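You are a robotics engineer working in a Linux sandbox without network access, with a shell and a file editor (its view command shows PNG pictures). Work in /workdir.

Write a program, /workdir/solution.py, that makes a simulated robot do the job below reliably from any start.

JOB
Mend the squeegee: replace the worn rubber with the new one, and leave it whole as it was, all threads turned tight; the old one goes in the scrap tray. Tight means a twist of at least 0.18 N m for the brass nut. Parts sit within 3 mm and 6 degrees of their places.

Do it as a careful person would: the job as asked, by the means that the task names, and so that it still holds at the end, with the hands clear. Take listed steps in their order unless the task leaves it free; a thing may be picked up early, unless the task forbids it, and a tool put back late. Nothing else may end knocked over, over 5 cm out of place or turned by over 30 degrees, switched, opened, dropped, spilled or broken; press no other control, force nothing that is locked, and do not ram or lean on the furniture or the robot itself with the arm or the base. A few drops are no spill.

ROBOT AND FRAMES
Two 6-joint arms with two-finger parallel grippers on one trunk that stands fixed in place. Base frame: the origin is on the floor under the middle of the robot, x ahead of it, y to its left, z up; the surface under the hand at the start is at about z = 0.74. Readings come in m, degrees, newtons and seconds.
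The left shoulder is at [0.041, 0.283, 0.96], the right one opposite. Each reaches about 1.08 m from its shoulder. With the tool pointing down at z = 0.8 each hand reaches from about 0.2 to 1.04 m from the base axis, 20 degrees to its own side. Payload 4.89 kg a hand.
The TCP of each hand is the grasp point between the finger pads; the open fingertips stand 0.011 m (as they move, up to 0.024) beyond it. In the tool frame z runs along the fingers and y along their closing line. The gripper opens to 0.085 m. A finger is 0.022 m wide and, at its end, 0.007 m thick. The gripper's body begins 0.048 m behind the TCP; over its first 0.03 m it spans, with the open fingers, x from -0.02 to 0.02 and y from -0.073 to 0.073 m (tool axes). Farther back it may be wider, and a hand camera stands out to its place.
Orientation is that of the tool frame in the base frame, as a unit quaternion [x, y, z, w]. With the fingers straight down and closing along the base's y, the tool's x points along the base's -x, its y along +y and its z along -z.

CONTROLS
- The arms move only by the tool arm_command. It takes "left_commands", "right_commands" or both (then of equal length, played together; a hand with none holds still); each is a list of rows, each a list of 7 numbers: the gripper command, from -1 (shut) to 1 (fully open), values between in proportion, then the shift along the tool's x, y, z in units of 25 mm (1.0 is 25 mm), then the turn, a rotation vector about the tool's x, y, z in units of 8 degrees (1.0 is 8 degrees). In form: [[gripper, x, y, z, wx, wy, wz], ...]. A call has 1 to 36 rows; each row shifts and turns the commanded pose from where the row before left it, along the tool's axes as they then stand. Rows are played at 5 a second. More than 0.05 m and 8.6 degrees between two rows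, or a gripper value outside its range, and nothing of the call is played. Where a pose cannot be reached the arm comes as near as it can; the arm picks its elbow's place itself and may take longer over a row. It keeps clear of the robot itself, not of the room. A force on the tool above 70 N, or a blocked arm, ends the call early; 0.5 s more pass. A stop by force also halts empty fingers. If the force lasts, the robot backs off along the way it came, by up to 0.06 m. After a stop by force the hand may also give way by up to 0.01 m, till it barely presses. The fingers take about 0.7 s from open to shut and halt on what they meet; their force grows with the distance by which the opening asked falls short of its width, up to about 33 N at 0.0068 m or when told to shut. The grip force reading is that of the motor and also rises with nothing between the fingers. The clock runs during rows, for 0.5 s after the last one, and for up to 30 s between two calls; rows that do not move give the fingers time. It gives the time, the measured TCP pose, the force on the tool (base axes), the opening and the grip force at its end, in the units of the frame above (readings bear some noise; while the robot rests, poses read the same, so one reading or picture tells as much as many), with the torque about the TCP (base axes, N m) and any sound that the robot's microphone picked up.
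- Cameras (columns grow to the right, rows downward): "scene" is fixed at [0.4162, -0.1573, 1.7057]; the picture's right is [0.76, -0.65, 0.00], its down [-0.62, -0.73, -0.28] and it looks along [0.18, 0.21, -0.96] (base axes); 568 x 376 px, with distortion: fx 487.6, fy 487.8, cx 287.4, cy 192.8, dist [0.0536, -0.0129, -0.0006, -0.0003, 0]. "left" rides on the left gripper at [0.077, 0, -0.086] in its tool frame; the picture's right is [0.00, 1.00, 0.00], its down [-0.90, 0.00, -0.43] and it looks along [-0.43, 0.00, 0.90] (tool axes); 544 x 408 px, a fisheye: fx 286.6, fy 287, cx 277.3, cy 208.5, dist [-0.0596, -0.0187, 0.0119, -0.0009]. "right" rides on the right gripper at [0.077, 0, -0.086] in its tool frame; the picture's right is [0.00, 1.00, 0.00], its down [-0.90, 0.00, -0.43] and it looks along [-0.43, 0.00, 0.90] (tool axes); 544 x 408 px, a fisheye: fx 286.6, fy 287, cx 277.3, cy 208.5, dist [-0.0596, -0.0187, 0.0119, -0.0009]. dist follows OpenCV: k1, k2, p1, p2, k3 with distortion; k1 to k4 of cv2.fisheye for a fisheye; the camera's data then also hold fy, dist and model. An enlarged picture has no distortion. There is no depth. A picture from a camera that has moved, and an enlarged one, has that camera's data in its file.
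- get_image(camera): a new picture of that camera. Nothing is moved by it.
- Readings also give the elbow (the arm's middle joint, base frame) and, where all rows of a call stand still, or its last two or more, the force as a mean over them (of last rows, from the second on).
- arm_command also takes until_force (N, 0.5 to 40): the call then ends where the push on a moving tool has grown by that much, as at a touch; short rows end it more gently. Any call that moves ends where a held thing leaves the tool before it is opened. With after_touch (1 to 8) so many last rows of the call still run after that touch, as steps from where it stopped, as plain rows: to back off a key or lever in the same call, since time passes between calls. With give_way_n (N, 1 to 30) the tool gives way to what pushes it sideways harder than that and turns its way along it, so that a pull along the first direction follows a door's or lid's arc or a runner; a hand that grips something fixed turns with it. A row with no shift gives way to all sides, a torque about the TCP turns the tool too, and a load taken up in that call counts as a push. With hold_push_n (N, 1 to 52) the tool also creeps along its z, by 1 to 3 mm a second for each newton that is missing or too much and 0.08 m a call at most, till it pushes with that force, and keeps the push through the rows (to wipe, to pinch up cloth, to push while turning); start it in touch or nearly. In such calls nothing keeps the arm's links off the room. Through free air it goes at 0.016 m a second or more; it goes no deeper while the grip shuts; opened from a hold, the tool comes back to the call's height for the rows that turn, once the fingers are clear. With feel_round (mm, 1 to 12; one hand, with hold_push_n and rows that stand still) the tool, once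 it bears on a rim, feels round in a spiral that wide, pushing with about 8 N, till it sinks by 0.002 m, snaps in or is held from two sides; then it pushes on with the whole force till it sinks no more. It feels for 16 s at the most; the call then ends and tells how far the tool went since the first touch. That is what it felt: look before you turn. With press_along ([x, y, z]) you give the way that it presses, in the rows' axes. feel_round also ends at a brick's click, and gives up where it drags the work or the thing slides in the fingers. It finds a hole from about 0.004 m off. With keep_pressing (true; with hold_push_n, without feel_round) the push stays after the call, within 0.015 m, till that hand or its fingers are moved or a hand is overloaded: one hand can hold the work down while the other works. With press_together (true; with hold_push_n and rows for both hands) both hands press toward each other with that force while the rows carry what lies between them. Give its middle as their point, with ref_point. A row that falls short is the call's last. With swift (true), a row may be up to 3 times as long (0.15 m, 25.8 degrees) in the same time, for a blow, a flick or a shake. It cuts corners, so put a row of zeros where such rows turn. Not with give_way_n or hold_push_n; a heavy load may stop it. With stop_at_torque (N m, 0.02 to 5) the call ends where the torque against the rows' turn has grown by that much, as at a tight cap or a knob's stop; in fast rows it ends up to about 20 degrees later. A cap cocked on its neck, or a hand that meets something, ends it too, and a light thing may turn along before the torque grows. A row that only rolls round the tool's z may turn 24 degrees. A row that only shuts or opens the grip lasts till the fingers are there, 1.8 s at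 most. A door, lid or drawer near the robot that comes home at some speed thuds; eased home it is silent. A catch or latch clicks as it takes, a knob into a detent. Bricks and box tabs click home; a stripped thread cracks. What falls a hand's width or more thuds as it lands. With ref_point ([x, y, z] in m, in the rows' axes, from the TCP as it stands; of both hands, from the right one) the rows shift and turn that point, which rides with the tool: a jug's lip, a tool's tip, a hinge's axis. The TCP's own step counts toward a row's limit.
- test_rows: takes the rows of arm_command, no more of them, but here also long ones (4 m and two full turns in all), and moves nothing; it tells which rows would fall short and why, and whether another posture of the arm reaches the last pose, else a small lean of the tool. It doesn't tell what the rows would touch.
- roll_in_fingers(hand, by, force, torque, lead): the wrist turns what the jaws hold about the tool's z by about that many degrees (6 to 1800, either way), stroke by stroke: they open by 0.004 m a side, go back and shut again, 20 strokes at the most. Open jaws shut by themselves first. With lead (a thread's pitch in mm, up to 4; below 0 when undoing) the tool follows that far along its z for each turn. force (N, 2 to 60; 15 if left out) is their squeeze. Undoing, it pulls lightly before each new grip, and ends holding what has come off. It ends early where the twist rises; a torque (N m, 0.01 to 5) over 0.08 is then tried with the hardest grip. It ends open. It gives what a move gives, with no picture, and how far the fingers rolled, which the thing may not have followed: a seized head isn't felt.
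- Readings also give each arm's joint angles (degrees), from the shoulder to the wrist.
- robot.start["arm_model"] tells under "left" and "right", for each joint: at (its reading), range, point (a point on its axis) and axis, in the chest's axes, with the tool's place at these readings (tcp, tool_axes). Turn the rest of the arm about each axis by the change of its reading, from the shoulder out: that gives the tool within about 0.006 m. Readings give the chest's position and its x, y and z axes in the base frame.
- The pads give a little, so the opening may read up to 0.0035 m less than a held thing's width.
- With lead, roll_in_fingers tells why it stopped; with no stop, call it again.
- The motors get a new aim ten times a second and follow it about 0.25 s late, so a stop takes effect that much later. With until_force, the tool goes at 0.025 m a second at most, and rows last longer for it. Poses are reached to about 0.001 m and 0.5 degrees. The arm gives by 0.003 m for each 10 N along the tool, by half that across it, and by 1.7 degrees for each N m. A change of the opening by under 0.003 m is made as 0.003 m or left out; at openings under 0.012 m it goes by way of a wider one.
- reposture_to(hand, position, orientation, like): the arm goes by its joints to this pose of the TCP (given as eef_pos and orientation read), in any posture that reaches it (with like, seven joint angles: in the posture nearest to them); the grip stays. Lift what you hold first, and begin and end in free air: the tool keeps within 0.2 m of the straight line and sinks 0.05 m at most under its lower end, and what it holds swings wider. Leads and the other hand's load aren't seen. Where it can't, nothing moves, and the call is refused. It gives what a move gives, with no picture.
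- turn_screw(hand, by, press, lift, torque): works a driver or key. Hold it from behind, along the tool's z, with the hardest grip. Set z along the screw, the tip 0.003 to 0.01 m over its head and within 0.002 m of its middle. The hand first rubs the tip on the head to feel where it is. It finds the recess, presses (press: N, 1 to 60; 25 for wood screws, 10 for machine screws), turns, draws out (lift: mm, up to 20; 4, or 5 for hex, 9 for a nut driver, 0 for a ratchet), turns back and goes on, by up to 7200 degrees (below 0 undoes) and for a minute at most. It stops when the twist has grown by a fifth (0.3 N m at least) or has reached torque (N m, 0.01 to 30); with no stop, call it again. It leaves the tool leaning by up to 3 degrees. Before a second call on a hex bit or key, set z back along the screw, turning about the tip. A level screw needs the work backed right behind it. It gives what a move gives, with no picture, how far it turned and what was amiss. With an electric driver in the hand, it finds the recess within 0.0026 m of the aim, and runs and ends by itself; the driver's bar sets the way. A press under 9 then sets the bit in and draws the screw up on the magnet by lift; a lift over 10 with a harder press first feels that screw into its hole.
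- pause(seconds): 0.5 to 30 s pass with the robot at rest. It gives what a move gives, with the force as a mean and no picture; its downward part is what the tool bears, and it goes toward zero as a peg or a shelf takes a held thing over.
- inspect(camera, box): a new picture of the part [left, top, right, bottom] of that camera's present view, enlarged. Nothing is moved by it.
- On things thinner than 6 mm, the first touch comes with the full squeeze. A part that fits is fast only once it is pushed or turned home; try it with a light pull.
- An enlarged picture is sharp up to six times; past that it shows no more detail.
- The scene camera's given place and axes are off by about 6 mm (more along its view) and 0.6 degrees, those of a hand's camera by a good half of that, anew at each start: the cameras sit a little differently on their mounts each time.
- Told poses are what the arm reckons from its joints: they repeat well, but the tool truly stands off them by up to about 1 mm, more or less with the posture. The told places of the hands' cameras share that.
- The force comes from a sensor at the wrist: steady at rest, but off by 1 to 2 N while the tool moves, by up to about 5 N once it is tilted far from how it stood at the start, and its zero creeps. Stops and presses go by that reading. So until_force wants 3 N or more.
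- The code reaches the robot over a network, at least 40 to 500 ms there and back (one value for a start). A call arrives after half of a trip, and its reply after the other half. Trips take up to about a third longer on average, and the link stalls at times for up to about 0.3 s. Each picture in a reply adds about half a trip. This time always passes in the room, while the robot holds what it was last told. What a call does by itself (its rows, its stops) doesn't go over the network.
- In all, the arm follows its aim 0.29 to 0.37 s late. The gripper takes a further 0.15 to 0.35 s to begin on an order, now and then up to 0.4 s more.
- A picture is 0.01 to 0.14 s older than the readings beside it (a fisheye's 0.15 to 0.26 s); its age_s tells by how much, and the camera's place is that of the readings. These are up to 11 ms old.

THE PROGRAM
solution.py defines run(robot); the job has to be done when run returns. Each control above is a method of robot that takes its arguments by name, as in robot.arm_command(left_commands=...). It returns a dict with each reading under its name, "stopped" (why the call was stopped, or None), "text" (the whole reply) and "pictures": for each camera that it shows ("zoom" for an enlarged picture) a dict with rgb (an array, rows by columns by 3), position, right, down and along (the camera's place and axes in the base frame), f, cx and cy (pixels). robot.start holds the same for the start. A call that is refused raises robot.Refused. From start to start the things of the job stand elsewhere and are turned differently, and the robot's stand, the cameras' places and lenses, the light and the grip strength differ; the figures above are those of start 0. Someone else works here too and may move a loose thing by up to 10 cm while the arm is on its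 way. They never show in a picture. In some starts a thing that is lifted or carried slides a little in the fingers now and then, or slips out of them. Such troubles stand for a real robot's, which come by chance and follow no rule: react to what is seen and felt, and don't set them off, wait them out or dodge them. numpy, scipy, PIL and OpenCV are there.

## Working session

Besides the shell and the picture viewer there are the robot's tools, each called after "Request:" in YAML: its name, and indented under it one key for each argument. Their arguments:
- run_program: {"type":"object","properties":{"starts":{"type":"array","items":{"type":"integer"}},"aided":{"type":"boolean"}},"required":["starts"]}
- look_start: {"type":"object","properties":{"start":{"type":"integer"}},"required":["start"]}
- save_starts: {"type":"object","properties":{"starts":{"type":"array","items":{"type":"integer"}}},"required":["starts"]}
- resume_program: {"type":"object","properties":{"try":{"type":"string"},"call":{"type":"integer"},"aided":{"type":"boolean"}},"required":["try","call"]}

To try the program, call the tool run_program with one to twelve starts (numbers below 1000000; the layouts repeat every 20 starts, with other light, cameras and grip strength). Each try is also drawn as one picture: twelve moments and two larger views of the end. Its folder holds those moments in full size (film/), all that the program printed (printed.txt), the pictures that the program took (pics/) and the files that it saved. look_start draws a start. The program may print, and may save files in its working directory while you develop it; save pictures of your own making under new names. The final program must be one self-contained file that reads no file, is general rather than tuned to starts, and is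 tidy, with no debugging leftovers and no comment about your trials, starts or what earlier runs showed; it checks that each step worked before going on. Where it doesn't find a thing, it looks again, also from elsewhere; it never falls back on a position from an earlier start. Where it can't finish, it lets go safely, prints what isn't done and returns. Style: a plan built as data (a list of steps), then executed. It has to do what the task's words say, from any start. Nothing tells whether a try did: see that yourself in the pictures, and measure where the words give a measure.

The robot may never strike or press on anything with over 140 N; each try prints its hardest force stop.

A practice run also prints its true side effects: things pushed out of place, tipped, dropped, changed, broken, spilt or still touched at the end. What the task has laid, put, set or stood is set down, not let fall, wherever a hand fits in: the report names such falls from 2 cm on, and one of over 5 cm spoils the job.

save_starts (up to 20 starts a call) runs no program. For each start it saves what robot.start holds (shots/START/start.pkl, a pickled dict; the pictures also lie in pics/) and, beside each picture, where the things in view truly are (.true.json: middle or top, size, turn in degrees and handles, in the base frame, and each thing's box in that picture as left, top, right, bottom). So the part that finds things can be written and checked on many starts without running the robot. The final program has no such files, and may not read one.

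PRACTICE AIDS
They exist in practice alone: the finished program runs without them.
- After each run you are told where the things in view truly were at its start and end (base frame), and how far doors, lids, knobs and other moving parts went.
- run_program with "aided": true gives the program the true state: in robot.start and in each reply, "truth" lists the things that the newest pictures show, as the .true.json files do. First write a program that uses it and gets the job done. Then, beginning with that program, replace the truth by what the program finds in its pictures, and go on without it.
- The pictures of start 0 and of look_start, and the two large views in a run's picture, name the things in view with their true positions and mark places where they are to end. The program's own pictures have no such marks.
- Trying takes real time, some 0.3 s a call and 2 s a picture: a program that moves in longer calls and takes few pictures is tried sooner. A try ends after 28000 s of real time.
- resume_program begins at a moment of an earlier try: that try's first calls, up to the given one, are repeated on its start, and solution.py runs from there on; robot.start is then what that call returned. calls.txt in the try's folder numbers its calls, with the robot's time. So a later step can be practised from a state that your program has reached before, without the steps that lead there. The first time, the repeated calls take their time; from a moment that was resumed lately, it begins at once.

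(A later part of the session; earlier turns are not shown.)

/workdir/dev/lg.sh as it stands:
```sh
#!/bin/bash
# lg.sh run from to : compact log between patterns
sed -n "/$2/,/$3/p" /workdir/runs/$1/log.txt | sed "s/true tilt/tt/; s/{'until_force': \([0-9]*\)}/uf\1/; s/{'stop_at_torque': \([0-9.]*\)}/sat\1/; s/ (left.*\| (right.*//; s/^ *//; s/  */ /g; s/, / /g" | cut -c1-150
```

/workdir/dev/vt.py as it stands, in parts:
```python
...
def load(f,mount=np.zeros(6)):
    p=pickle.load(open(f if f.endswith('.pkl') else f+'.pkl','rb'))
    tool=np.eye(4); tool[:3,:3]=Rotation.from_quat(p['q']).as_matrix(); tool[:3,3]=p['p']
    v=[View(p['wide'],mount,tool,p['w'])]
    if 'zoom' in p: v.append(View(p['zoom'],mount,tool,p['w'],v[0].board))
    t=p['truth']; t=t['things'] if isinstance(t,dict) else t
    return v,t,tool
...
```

```bash
cd /workdir && sed -n 345,350p runs/013_start0/log.txt | cut -c1-200;  sed -n 376,383p runs/013_start14/log.txt | cut -c1-200; dev/lg.sh 013_start2 '== take nut 1' '== withdraw' | head -75; sed -n 168,190p runs/013_start14/log.txt | cut -c1-170
```

```text
== put the clamp bar on the studs (call 298, 759s)
   .299 763s r n9 [ 0.829  -0.0975  0.9268] y86.8 t0.1 w 0.0853 f [-0.5, 0.1, -0.5] tz 0.0   
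  search clamp bar v[50] [ 0.9057 -0.1034  0.7632] y86.3 t30.6 col 0.57 edg 0.40 ERR [201.7 -64.4   6.2] yaw -3.7 true tilt 0
  refine clamp bar v[50] [ 0.9041 -0.1044  0.7633] y85.0 t0.0 col 0.26 edg 0.10 ERR [200.1 -65.4   6.3] yaw -5.0 true tilt 0
   .301 767s r n6 [ 0.8942 -0.0986  0.8946] y107.0 t3.9 w 0.085 f [-4.5, 0.1, 3.7] tz 0.03  STOP6 (right force on the tool passed it ['stops so far: 1, the hardest at 100 N']
!! FAILED Failed('the right hand was stopped: stopped in row 6 (right hand): the force on the tool passed its limit at 100 N (the readings are from after the stop); the commanded pose is now the measu
== put the clamp bar on the studs (call 323, 734s)
   .324 739s r n9 [ 0.8327 -0.161   0.9258] y86.1 t1.6 w 0.0853 f [0.4, -0.3, -0.5] tz 0.0   
  search clamp bar v[58] [ 0.8449 -0.1584  0.7492] y90.4 t41.7 col 0.59 edg 0.40 ERR [139.9 -68.4  -7.8] yaw -0.6 true tilt 0
  refine clamp bar v[58] [ 0.843  -0.1582  0.7489] y90.2 t0.0 col 0.46 edg 0.24 ERR [138.  -68.2  -8.1] yaw -0.8 true tilt 0
  search clamp bar v[58] [ 0.9144 -0.1865  0.7736] y-101.2 t38.9 col 0.58 edg 0.41 ERR [209.4 -96.5  16.6] yaw -12.2 true tilt 0
  refine clamp bar v[58] [ 0.9155 -0.1842  0.776 ] y-101.4 t0.0 col 0.26 edg 0.12 ERR [210.5 -94.2  19. ] yaw -12.4 true tilt 0
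   .326 742s r n6 [ 0.8951 -0.1762  0.8988] y99.8 t2.5 w 0.0853 f [-3.3, -0.6, 3.3] tz -0.04  STOP5 (right force on the tool passed it ['stops so far: 1, the hardest at 111 N']
!! FAILED Failed('the right hand was stopped: stopped in row 5 (right hand): the force on the tool passed its limit at 111 N (the readings are from after the stop); the commanded pose is now the measu
== take nut 1 off (call 39 87s)
.40 95s r n21 [ 0.4983 -0.3655 0.9997] y-0.1 t0.1 w 0.0849 f [0.3 0.2 -0.7] tz 0.01 
.41 99s l n15 [0.7286 0.1235 0.8536] y-90.2 t0.4 w 0.0443 f [-0.3 -0.3 -0.4] tz -0.01 
.44 101s l n5 [0.729 0.1944 0.8544] y-90.0 t0.4 w 0.0443 f [-1.5 -0.2 -0.8] tz 0.01 
search brass nut v[13 14] [0.7288 0.1844 0.7772] y-90.5 t0.0 col 0.94 edg 0.98 ERR [-0.2 -0.6 -1.8] yaw -0.5 tt 0
.47 105s l n4 [0.7289 0.1836 0.8343] y-90.5 t0.4 w 0.0443 f [-0.5 -0.2 0.0] tz 0.01 
.48 107s l n10 [0.7291 0.1836 0.8061] y-90.5 t0.4 w 0.0443 f [-0.1 0.1 -0.2] tz 0.0 uf4 
.49 111s l n9 [0.7285 0.1843 0.807 ] y81.5 t0.2 w 0.0133 f [-0.3 1.7 1.0] tz -0.01 
.50 114s l n10 [0.7289 0.1838 0.8069] y-98.5 t0.2 w 0.044 f [-0.4 -0.3 -0.5] tz 0.02 
.51 117s l n9 [0.7286 0.184 0.8075] y81.2 t0.2 w 0.0127 f [-0.9 -0.6 0.3] tz -0.03 
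.52 121s l n10 [0.7285 0.184 0.8076] y-98.4 t0.2 w 0.044 f [-0.4 -0.3 0.3] tz 0.0 
.53 124s l n9 [0.7286 0.1835 0.8085] y81.4 t0.2 w 0.0127 f [-0.3 0.4 0.0] tz -0.03 
.54 127s l n10 [0.7288 0.1835 0.809 ] y-98.8 t0.2 w 0.044 f [-0.2 -0.4 -0.1] tz 0.0 
.55 130s l n9 [0.7286 0.1833 0.8093] y81.5 t0.3 w 0.0127 f [-0.8 -1.0 -0.6] tz -0.03 
.56 134s l n10 [0.7287 0.1834 0.8095] y-98.5 t0.4 w 0.044 f [-0.5 -0.2 0.2] tz -0.01 
.57 137s l n9 [0.7288 0.1837 0.8103] y81.4 t0.2 w 0.0127 f [0.4 -0.8 -0.7] tz -0.02 
.58 140s l n10 [0.7288 0.1838 0.8104] y-98.6 t0.4 w 0.044 f [-0.6 -0.6 0.5] tz 0.0 
.59 143s l n9 [0.7285 0.1836 0.8107] y81.6 t0.3 w 0.0127 f [-1.2 -0.2 -1.1] tz -0.03 
.60 147s l n10 [0.7285 0.1836 0.8109] y-98.6 t0.3 w 0.044 f [-0.1 -0.1 -0.6] tz 0.01 
.61 150s l n9 [0.7286 0.1837 0.8116] y81.5 t0.1 w 0.0127 f [-0.8 -0.3 0.4] tz -0.03 
.62 154s l n10 [0.7285 0.1833 0.8118] y-98.8 t0.2 w 0.044 f [-0.2 -1.0 0.6] tz 0.0 
.63 157s l n9 [0.7286 0.1841 0.8122] y81.8 t0.3 w 0.0127 f [0.2 1.2 0.0] tz -0.02 
.64 160s l n10 [0.7284 0.1836 0.8123] y-98.8 t0.4 w 0.044 f [-0.5 -0.4 -0.2] tz 0.0 
.65 164s l n9 [0.7287 0.1834 0.8134] y81.6 t0.0 w 0.0127 f [-1.3 -0.7 0.2] tz -0.03 
.66 167s l n10 [0.7286 0.1832 0.8134] y-98.6 t0.1 w 0.044 f [-0.2 -0.2 0.3] tz 0.0 
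.67 171s l n9 [0.7286 0.1835 0.8139] y81.4 t0.1 w 0.0127 f [0.0 -0.1 -0.3] tz 0.02 
.68 174s l n10 [0.7286 0.1835 0.8153] y-98.8 t0.2 w 0.044 f [-0.6 -0.7 -0.2] tz 0.01 
.69 178s l n9 [0.7287 0.1838 0.8177] y81.2 t0.1 w 0.0037 f [-0.3 2.3 4.8] tz -0.02 
!! FAILED Failed('the nut is not between the fingers')
== let go and look again (call 69 178s)
.70 181s l n1 [0.7288 0.1838 0.8167] y81.2 t0.1 w 0.0161 f [-0.3 -0.7 0.3] tz 0.01 
.71 182s l n4 [0.7285 0.183 0.8501] y81.2 t0.1 w 0.0161 f [-0.4 -0.5 -0.2] tz 0.0 
.72 186s l n14 [0.7085 0.1089 0.9223] y-0.2 t0.4 w 0.0853 f [-0.7 -0.9 -0.3] tz 0.01 
search handle v[15] [0.7279 0.1099 0.778 ] y-90.1 t0.0 col 0.78 edg 0.43 ERR [-1.1 1. -1. ] yaw -0.1 tt 0
.74 191s l n14 [0.7077 0.1092 0.8719] y-89.9 t0.3 w 0.0853 f [-0.2 -0.5 0.5] tz 0.01 
search handle v[15 16] [0.7279 0.1107 0.778 ] y-90.0 t0.0 col 0.80 edg 0.40 ERR [-1.1 1.7 -1. ] yaw -0.0 tt 0
== take nut 1 off (call 75 191s)
.76 195s l n3 [0.7288 0.124 0.857 ] y-89.9 t0.2 w 0.045 f [-0.6 -0.8 0.4] tz 0.01 
.79 198s l n5 [0.7286 0.1941 0.8565] y-89.9 t0.2 w 0.045 f [-0.2 -0.6 0.2] tz 0.01 
search brass nut v[17 18] [0.729 0.1836 0.7829] y80.8 t0.0 col 0.99 edg 0.98 ERR [ 0. -0.4 -1.1] yaw -0.2 tt 0
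.82 201s l n5 [0.7292 0.1824 0.8421] y-99.0 t0.2 w 0.045 f [-1.0 -0.5 -0.1] tz 0.01 
.83 204s l n10 [0.7293 0.1825 0.8144] y-99.0 t0.2 w 0.045 f [-1.0 -0.5 0.3] tz 0.02 uf4 
.84 208s l n9 [0.729 0.1842 0.8148] y81.8 t0.4 w 0.0139 f [-1.9 6.0 1.7] tz -0.02 
.85 211s l n10 [0.7286 0.1829 0.8153] y-98.9 t0.2 w 0.044 f [0.3 -0.6 -0.1] tz 0.01 
.86 214s l n9 [0.7285 0.1838 0.8159] y81.8 t0.2 w 0.0139 f [0.2 2.2 -0.7] tz 0.01 
.87 218s l n10 [0.7285 0.1838 0.8159] y-98.8 t0.2 w 0.044 f [0.1 -0.4 -0.5] tz 0.01 
.88 221s l n9 [0.729 0.1834 0.818 ] y81.2 t0.2 w 0.0037 f [-1.2 -0.2 4.5] tz 0.0 
!! FAILED Failed('the nut is not between the fingers')
== let go and look again (call 88 221s)
.89 222s l n1 [0.7288 0.1835 0.818 ] y81.4 t0.2 w 0.0161 f [-1.1 -0.3 -0.3] tz 0.01 
.90 224s l n4 [0.7286 0.1833 0.8506] y81.4 t0.2 w 0.0161 f [-0.2 -0.5 -0.4] tz -0.01 
.91 228s l n14 [0.7083 0.1085 0.922 ] y-0.1 t0.4 w 0.0849 f [-0.6 -0.1 -0.4] tz 0.01 
search handle v[19] [0.7282 0.1099 0.778 ] y-90.1 t0.0 col 0.78 edg 0.47 ERR [-0.8 0.9 -1. ] yaw -0.1 tt 0
.93 232s l n14 [0.7082 0.109 0.8716] y-89.8 t0.2 w 0.0849 f [-0.1 -0.1 0.3] tz 0.01 
search handle v[19 20] [0.7284 0.1102 0.778 ] y-90.1 t0.0 col 0.78 edg 0.47 ERR [-0.6 1.3 -1. ] yaw -0.1 tt 0
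== take nut 1 off (call 94 232s)
.95 237s l n3 [0.7283 0.1241 0.8563] y-89.9 t0.4 w 0.044 f [0.2 -0.3 0.3] tz 0.02 
.98 239s l n4 [0.7283 0.1939 0.8568] y-89.9 t0.4 w 0.044 f [-0.5 -0.5 -0.1] tz 0.0 
search brass nut v[21 22] [0.7289 0.1835 0.7835] y-98.5 t0.0 col 0.99 edg 0.96 ERR [-0.1 -0.5 -1.5] yaw 0.5 tt 0
.101 243s l n5 [0.7287 0.1828 0.8424] y-98.3 t0.4 w 0.044 f [-0.1 -0.6 0.1] tz 0.01 
.102 245s l n10 [0.7291 0.1829 0.8151] y-98.3 t0.4 w 0.044 f [-0.5 -0.7 0.1] tz 0.01 uf4 
.103 249s l n9 [0.729 0.1838 0.8155] y81.7 t0.5 w 0.0139 f [-0.1 2.1 0.3] tz 0.01 
.104 252s l n10 [0.7288 0.1831 0.8155] y-98.7 t0.3 w 0.044 f [-0.9 -0.7 -0.6] tz 0.01 
.105 255s l n9 [0.7293 0.1831 0.8177] y81.2 t0.2 w 0.0037 f [-1.1 1.1 4.6] tz 0.0 
!! FAILED Failed('the nut is not between the fingers')
== let go and look again (call 105 255s)
.106 257s l n1 [0.7291 0.1832 0.8176] y81.4 t0.1 w 0.0161 f [-0.7 -1.3 -0.5] tz 0.02 
.107 259s l n4 [0.7286 0.1827 0.8504] y81.4 t0.3 w 0.0161 f [-0.4 -0.6 -1.0] tz 0.0 
.108 262s l n14 [0.7083 0.1092 0.9218] y0.0 t0.3 w 0.0853 f [-0.2 0.0 0.1] tz 0.01 
search handle v[23] [0.728 0.1098 0.778 ] y-89.9 t0.0 col 0.79 edg 0.44 ERR [-1. 0.7 -1. ] yaw 0.1 tt 0
.110 267s l n14 [0.7073 0.1086 0.8712] y-89.8 t0.2 w 0.0853 f [-0.1 -0.8 0.2] tz 0.03 
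search handle v[23 24] [0.7281 0.1105 0.778 ] y-89.9 t0.0 col 0.79 edg 0.43 ERR [-0.9 1.5 -1. ] yaw 0.1 tt 0
== take nut 1 off (call 111 267s)
.112 271s l n3 [0.7286 0.1239 0.8567] y-89.8 t0.4 w 0.0443 f [-0.4 -0.3 -0.1] tz 0.01 
.115 274s l n5 [0.7279 0.1933 0.8568] y-89.8 t0.4 w 0.0443 f [-0.1 -0.4 -0.1] tz 0.0 
   .161 404s r n10 [ 0.6299 -0.1656  0.814 ] y-78.2 t0.0 w 0.0439 f [0.3, -0.1, 0.3] tz -0.02   
   .162 407s r n9 [ 0.63   -0.1657  0.8145] y101.8 t0.3 w 0.0127 f [-0.2, 0.1, 0.1] tz -0.03   
   .163 410s r n10 [ 0.6299 -0.1657  0.8145] y-78.4 t0.3 w 0.0439 f [0.4, -0.2, 0.3] tz -0.02   
   .164 414s r n9 [ 0.63   -0.1655  0.8149] y102.0 t0.3 w 0.0127 f [0.2, 0.2, -0.1] tz 0.0   
   .165 415s r n3 [ 0.6299 -0.1655  0.8179] y101.9 t0.3 w 0.0127 f [0.3, 0.0, -0.1] tz 0.0   
   .166 416s r n1 [ 0.6299 -0.1655  0.8179] y101.9 t0.3 w 0.0127 f [0.1, 0.3, 0.0] tz 0.0   
   .167 417s r n3 [ 0.6296 -0.1657  0.8302] y101.9 t0.3 w 0.0127 f [0.6, 0.2, -0.4] tz 0.0 {'until_force': 12}  
   .168 420s r n9 [ 0.5222 -0.1654  0.834 ] y90.5 t0.3 w 0.0127 f [0.7, 0.0, -0.3] tz 0.01   
   .169 424s r n17 [ 0.5224 -0.1655  0.7889] y90.5 t0.3 w 0.0036 f [0.3, 0.1, 0.8] tz 0.01 {'until_force': 4} STOP17 (right force on the tool changed  
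!! FAILED Failed('the part slipped out of the fingers')
== let go and look again (call 169, 424s)
   .170 425s r n1 [ 0.5224 -0.1655  0.7889] y90.5 t0.3 w 0.0161 f [0.6, 0.1, 0.9] tz 0.01   
   .171 427s r n4 [ 0.5225 -0.1656  0.8243] y90.5 t0.3 w 0.0161 f [0.1, -0.3, -0.1] tz 0.0   
   .172 431s r n15 [ 0.6091 -0.0906  0.9182] y0.0 t0.4 w 0.0853 f [0.1, -0.3, 0.1] tz -0.01   
  search handle v[22] [ 0.6289 -0.0903  0.7784] y-89.6 t0.0 col 0.74 edg 0.45 ERR [-0.1  0.6 -0.6] yaw 0.4 true tilt 0
   .174 435s r n14 [ 0.6088 -0.0905  0.8683] y90.0 t0.2 w 0.0853 f [0.1, 0.1, 0.1] tz 0.01   
  search handle v[22, 23] [ 0.6288 -0.0908  0.7784] y-89.5 t0.0 col 0.74 edg 0.47 ERR [-0.2  0.  -0.6] yaw 0.5 true tilt 0
== take nut 3 off (call 175, 435s)
   .176 439s r n3 [ 0.629  -0.1054  0.853 ] y90.0 t0.2 w 0.0439 f [0.4, 0.2, 0.1] tz 0.0   
   .179 441s r n5 [ 0.6291 -0.1755  0.8529] y90.0 t0.2 w 0.0439 f [0.1, 0.5, -0.2] tz -0.01   
  search brass nut v[24, 25] [ 0.6094 -0.1615  0.7894] y39.1 t0.0 col -0.33 edg 0.25 ERR [87.4  3.5 37.4] yaw -50.9 true tilt 0
  best handle v[24, 25] [ 0.6295 -0.0909  0.7784] y-89.7 t0.0 col 0.15 edg 1.00 ERR [ 0.5 -0.1 -0.6] yaw 0.3 true tilt 0
   .182 447s r n6 [ 0.5223 -0.1061  0.8529] y90.5 t0.3 w 0.0439 f [0.6, 0.2, 0.2] tz 0.0   
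```

```bash
cd /workdir && python - <<'E'
import json,glob
for f in sorted(glob.glob('shots/0/*scene*.true.json')+glob.glob('shots/0/pics/*scene*.true.json')):
    d=json.load(open(f)); 
    for t in (d['things'] if isinstance(d,dict) else d): print({k:v for k,v in t.items() if k!='box'})
E
```

```text
{'name': 'new rubber', 'centre': [0.631, -0.255, 0.764], 'size': [0.22, 0.052, 0.009], 'yaw': 0.0, 'tilt': 0, 'foot_top_z': [0.76, 0.769]}
{'name': 'clamp bar', 'centre': [0.629, -0.04, 0.774], 'size': [0.22, 0.03, 0.01], 'yaw': -90.0, 'tilt': 0, 'foot_top_z': [0.769, 0.779]}
{'name': 'brass nut', 'centre': [0.629, 0.035, 0.789], 'size': [0.034, 0.014, 0.02], 'yaw': -90.0, 'tilt': 0, 'foot_top_z': [0.779, 0.799]}
{'name': 'brass nut', 'centre': [0.629, -0.04, 0.789], 'size': [0.034, 0.014, 0.02], 'yaw': -90.0, 'tilt': 0, 'foot_top_z': [0.779, 0.799]}
{'name': 'brass nut', 'centre': [0.629, -0.115, 0.789], 'size': [0.034, 0.014, 0.02], 'yaw': -90.0, 'tilt': 0, 'foot_top_z': [0.779, 0.799]}
{'name': 'worn rubber', 'centre': [0.639, -0.04, 0.764], 'size': [0.22, 0.052, 0.009], 'yaw': -90.0, 'tilt': 0, 'foot_top_z': [0.76, 0.769]}
{'name': 'scrap', 'top': [0.631, 0.2, 0.756], 'size': [0.104, 0.256], 'yaw': -90.0}
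{'name': 'scrap tray', 'centre': [0.631, 0.2, 0.766], 'size': [0.11, 0.262, 0.028], 'yaw': -90.0, 'tilt': 0, 'foot_top_z': [0.752, 0.78]}
{'name': 'squeegee handle', 'centre': [0.605, -0.04, 0.77], 'size': [0.22, 0.084, 0.036], 'yaw': -90.0, 'tilt': 0, 'foot_top_z': [0.752, 0.788]}
{'name': 'number two stencil', 'centre': [0.396, 0.35, 0.748], 'size': [0.04, 0.052, 0.016], 'yaw': -94.0, 'tilt': 0, 'foot_top_z': [0.74, 0.756]}
{'name': 'mending board', 'centre': [0.631, -0.04, 0.752], 'size': [0.64, 0.28, 0.024], 'yaw': -90.0, 'tilt': 0, 'foot_top_z': [0.74, 0.764]}
{'name': 'letter a stencil', 'centre': [0.636, 0.49, 0.748], 'size': [0.04, 0.052, 0.016], 'yaw': -178.0, 'tilt': 0, 'foot_top_z': [0.74, 0.756]}
```

View /workdir/runs/013_start9/film.png

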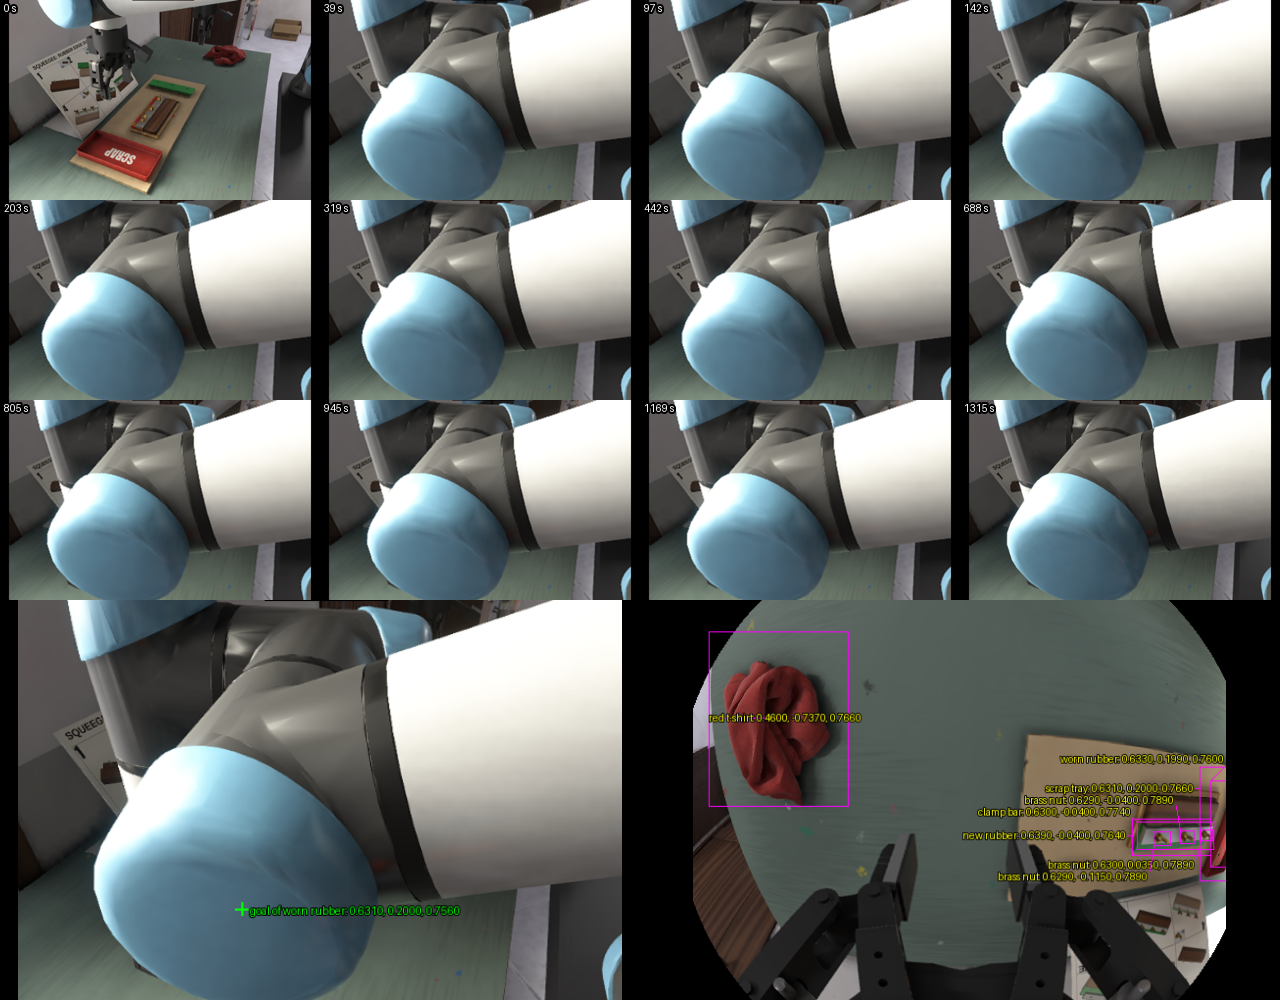

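```bash
cd /workdir && python - <<'E'
import json,glob
for s in range(20):
    th={}
    for f in sorted(glob.glob(f'shots/{s}/**/*.true.json',recursive=True)):
        d=json.load(open(f))
        for t in (d['things'] if isinstance(d,dict) else d): th[t['name']]=t
    b=th.get('clamp bar') or th.get('mending board')
    if not b: print(s,'-'); continue
    out=[]
    for n,t in th.items():
        if 'centre' in t and n not in ('new rubber','clamp bar','brass nut','worn rubber','scrap tray','squeegee handle','mending board'):
            out.append(f"{n} v{t['centre'][0]-b['centre'][0]:.2f} u{t['centre'][1]-b['centre'][1]:.2f} top {t['foot_top_z'][1]:.2f}")
    print(s,b['centre'][:2],'; '.join(out))
E
```

```text
0 [0.629, -0.04] number two stencil v-0.23 u0.39 top 0.76; letter a stencil v0.01 u0.53 top 0.76
1 [0.629, 0.01] number two stencil v-0.23 u0.39 top 0.76; letter a stencil v0.01 u0.53 top 0.76
2 [0.729, 0.11] number two stencil v-0.23 u0.39 top 0.76; squeegee leaflet v0.26 u0.07 top 1.00; letter a stencil v0.01 u0.53 top 0.76
3 [0.629, 0.06] number two stencil v-0.23 u0.39 top 0.76
4 [0.729, -0.04] number two stencil v-0.23 u0.39 top 0.76; letter a stencil v0.01 u0.53 top 0.76
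5 [0.729, 0.06] number two stencil v-0.23 u0.39 top 0.76; letter a stencil v0.01 u0.53 top 0.76
6 [0.679, 0.01] number two stencil v-0.23 u0.39 top 0.76; letter a stencil v0.01 u0.53 top 0.76; squeegee leaflet v0.26 u-0.08 top 1.00
7 [0.629, 0.01] number two stencil v-0.23 u0.39 top 0.76; letter a stencil v0.01 u0.53 top 0.76; squeegee leaflet v0.28 u-0.01 top 1.00
8 [0.729, 0.06] number two stencil v-0.23 u0.39 top 0.76
9 [0.629, -0.04] number two stencil v-0.23 u0.39 top 0.76; letter a stencil v0.01 u0.53 top 0.76; squeegee leaflet v0.27 u0.01 top 1.00
10 [0.629, 0.06] number two stencil v-0.23 u0.39 top 0.76; letter a stencil v0.01 u0.53 top 0.76; squeegee leaflet v0.27 u0.03 top 1.00
11 [0.729, 0.11] number two stencil v-0.23 u0.39 top 0.76; letter a stencil v0.01 u0.53 top 0.76
12 [0.629, 0.01] number two stencil v-0.23 u0.39 top 0.76; squeegee leaflet v0.27 u-0.01 top 1.00; letter a stencil v0.01 u0.53 top 0.76
13 [0.679, 0.01] number two stencil v-0.23 u0.39 top 0.76
14 [0.629, -0.09] letter a stencil v0.01 u0.53 top 0.76; number two stencil v-0.23 u0.39 top 0.76; squeegee leaflet v0.26 u0.01 top 1.00
15 [0.629, 0.01] number two stencil v-0.23 u0.39 top 0.76; letter a stencil v0.01 u0.53 top 0.76; squeegee leaflet v0.26 u-0.04 top 1.00
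16 [0.679, 0.06] number two stencil v-0.23 u0.39 top 0.76; squeegee leaflet v0.27 u-0.02 top 1.00
17 [0.679, 0.06] letter a stencil v0.01 u0.53 top 0.76; number two stencil v-0.23 u0.39 top 0.76
18 [0.629, 0.01] number two stencil v-0.23 u0.39 top 0.76
19 [0.679, 0.01] number two stencil v-0.23 u0.39 top 0.76; squeegee leaflet v0.26 u0.04 top 1.00; letter a stencil v0.01 u0.53 top 0.76
```

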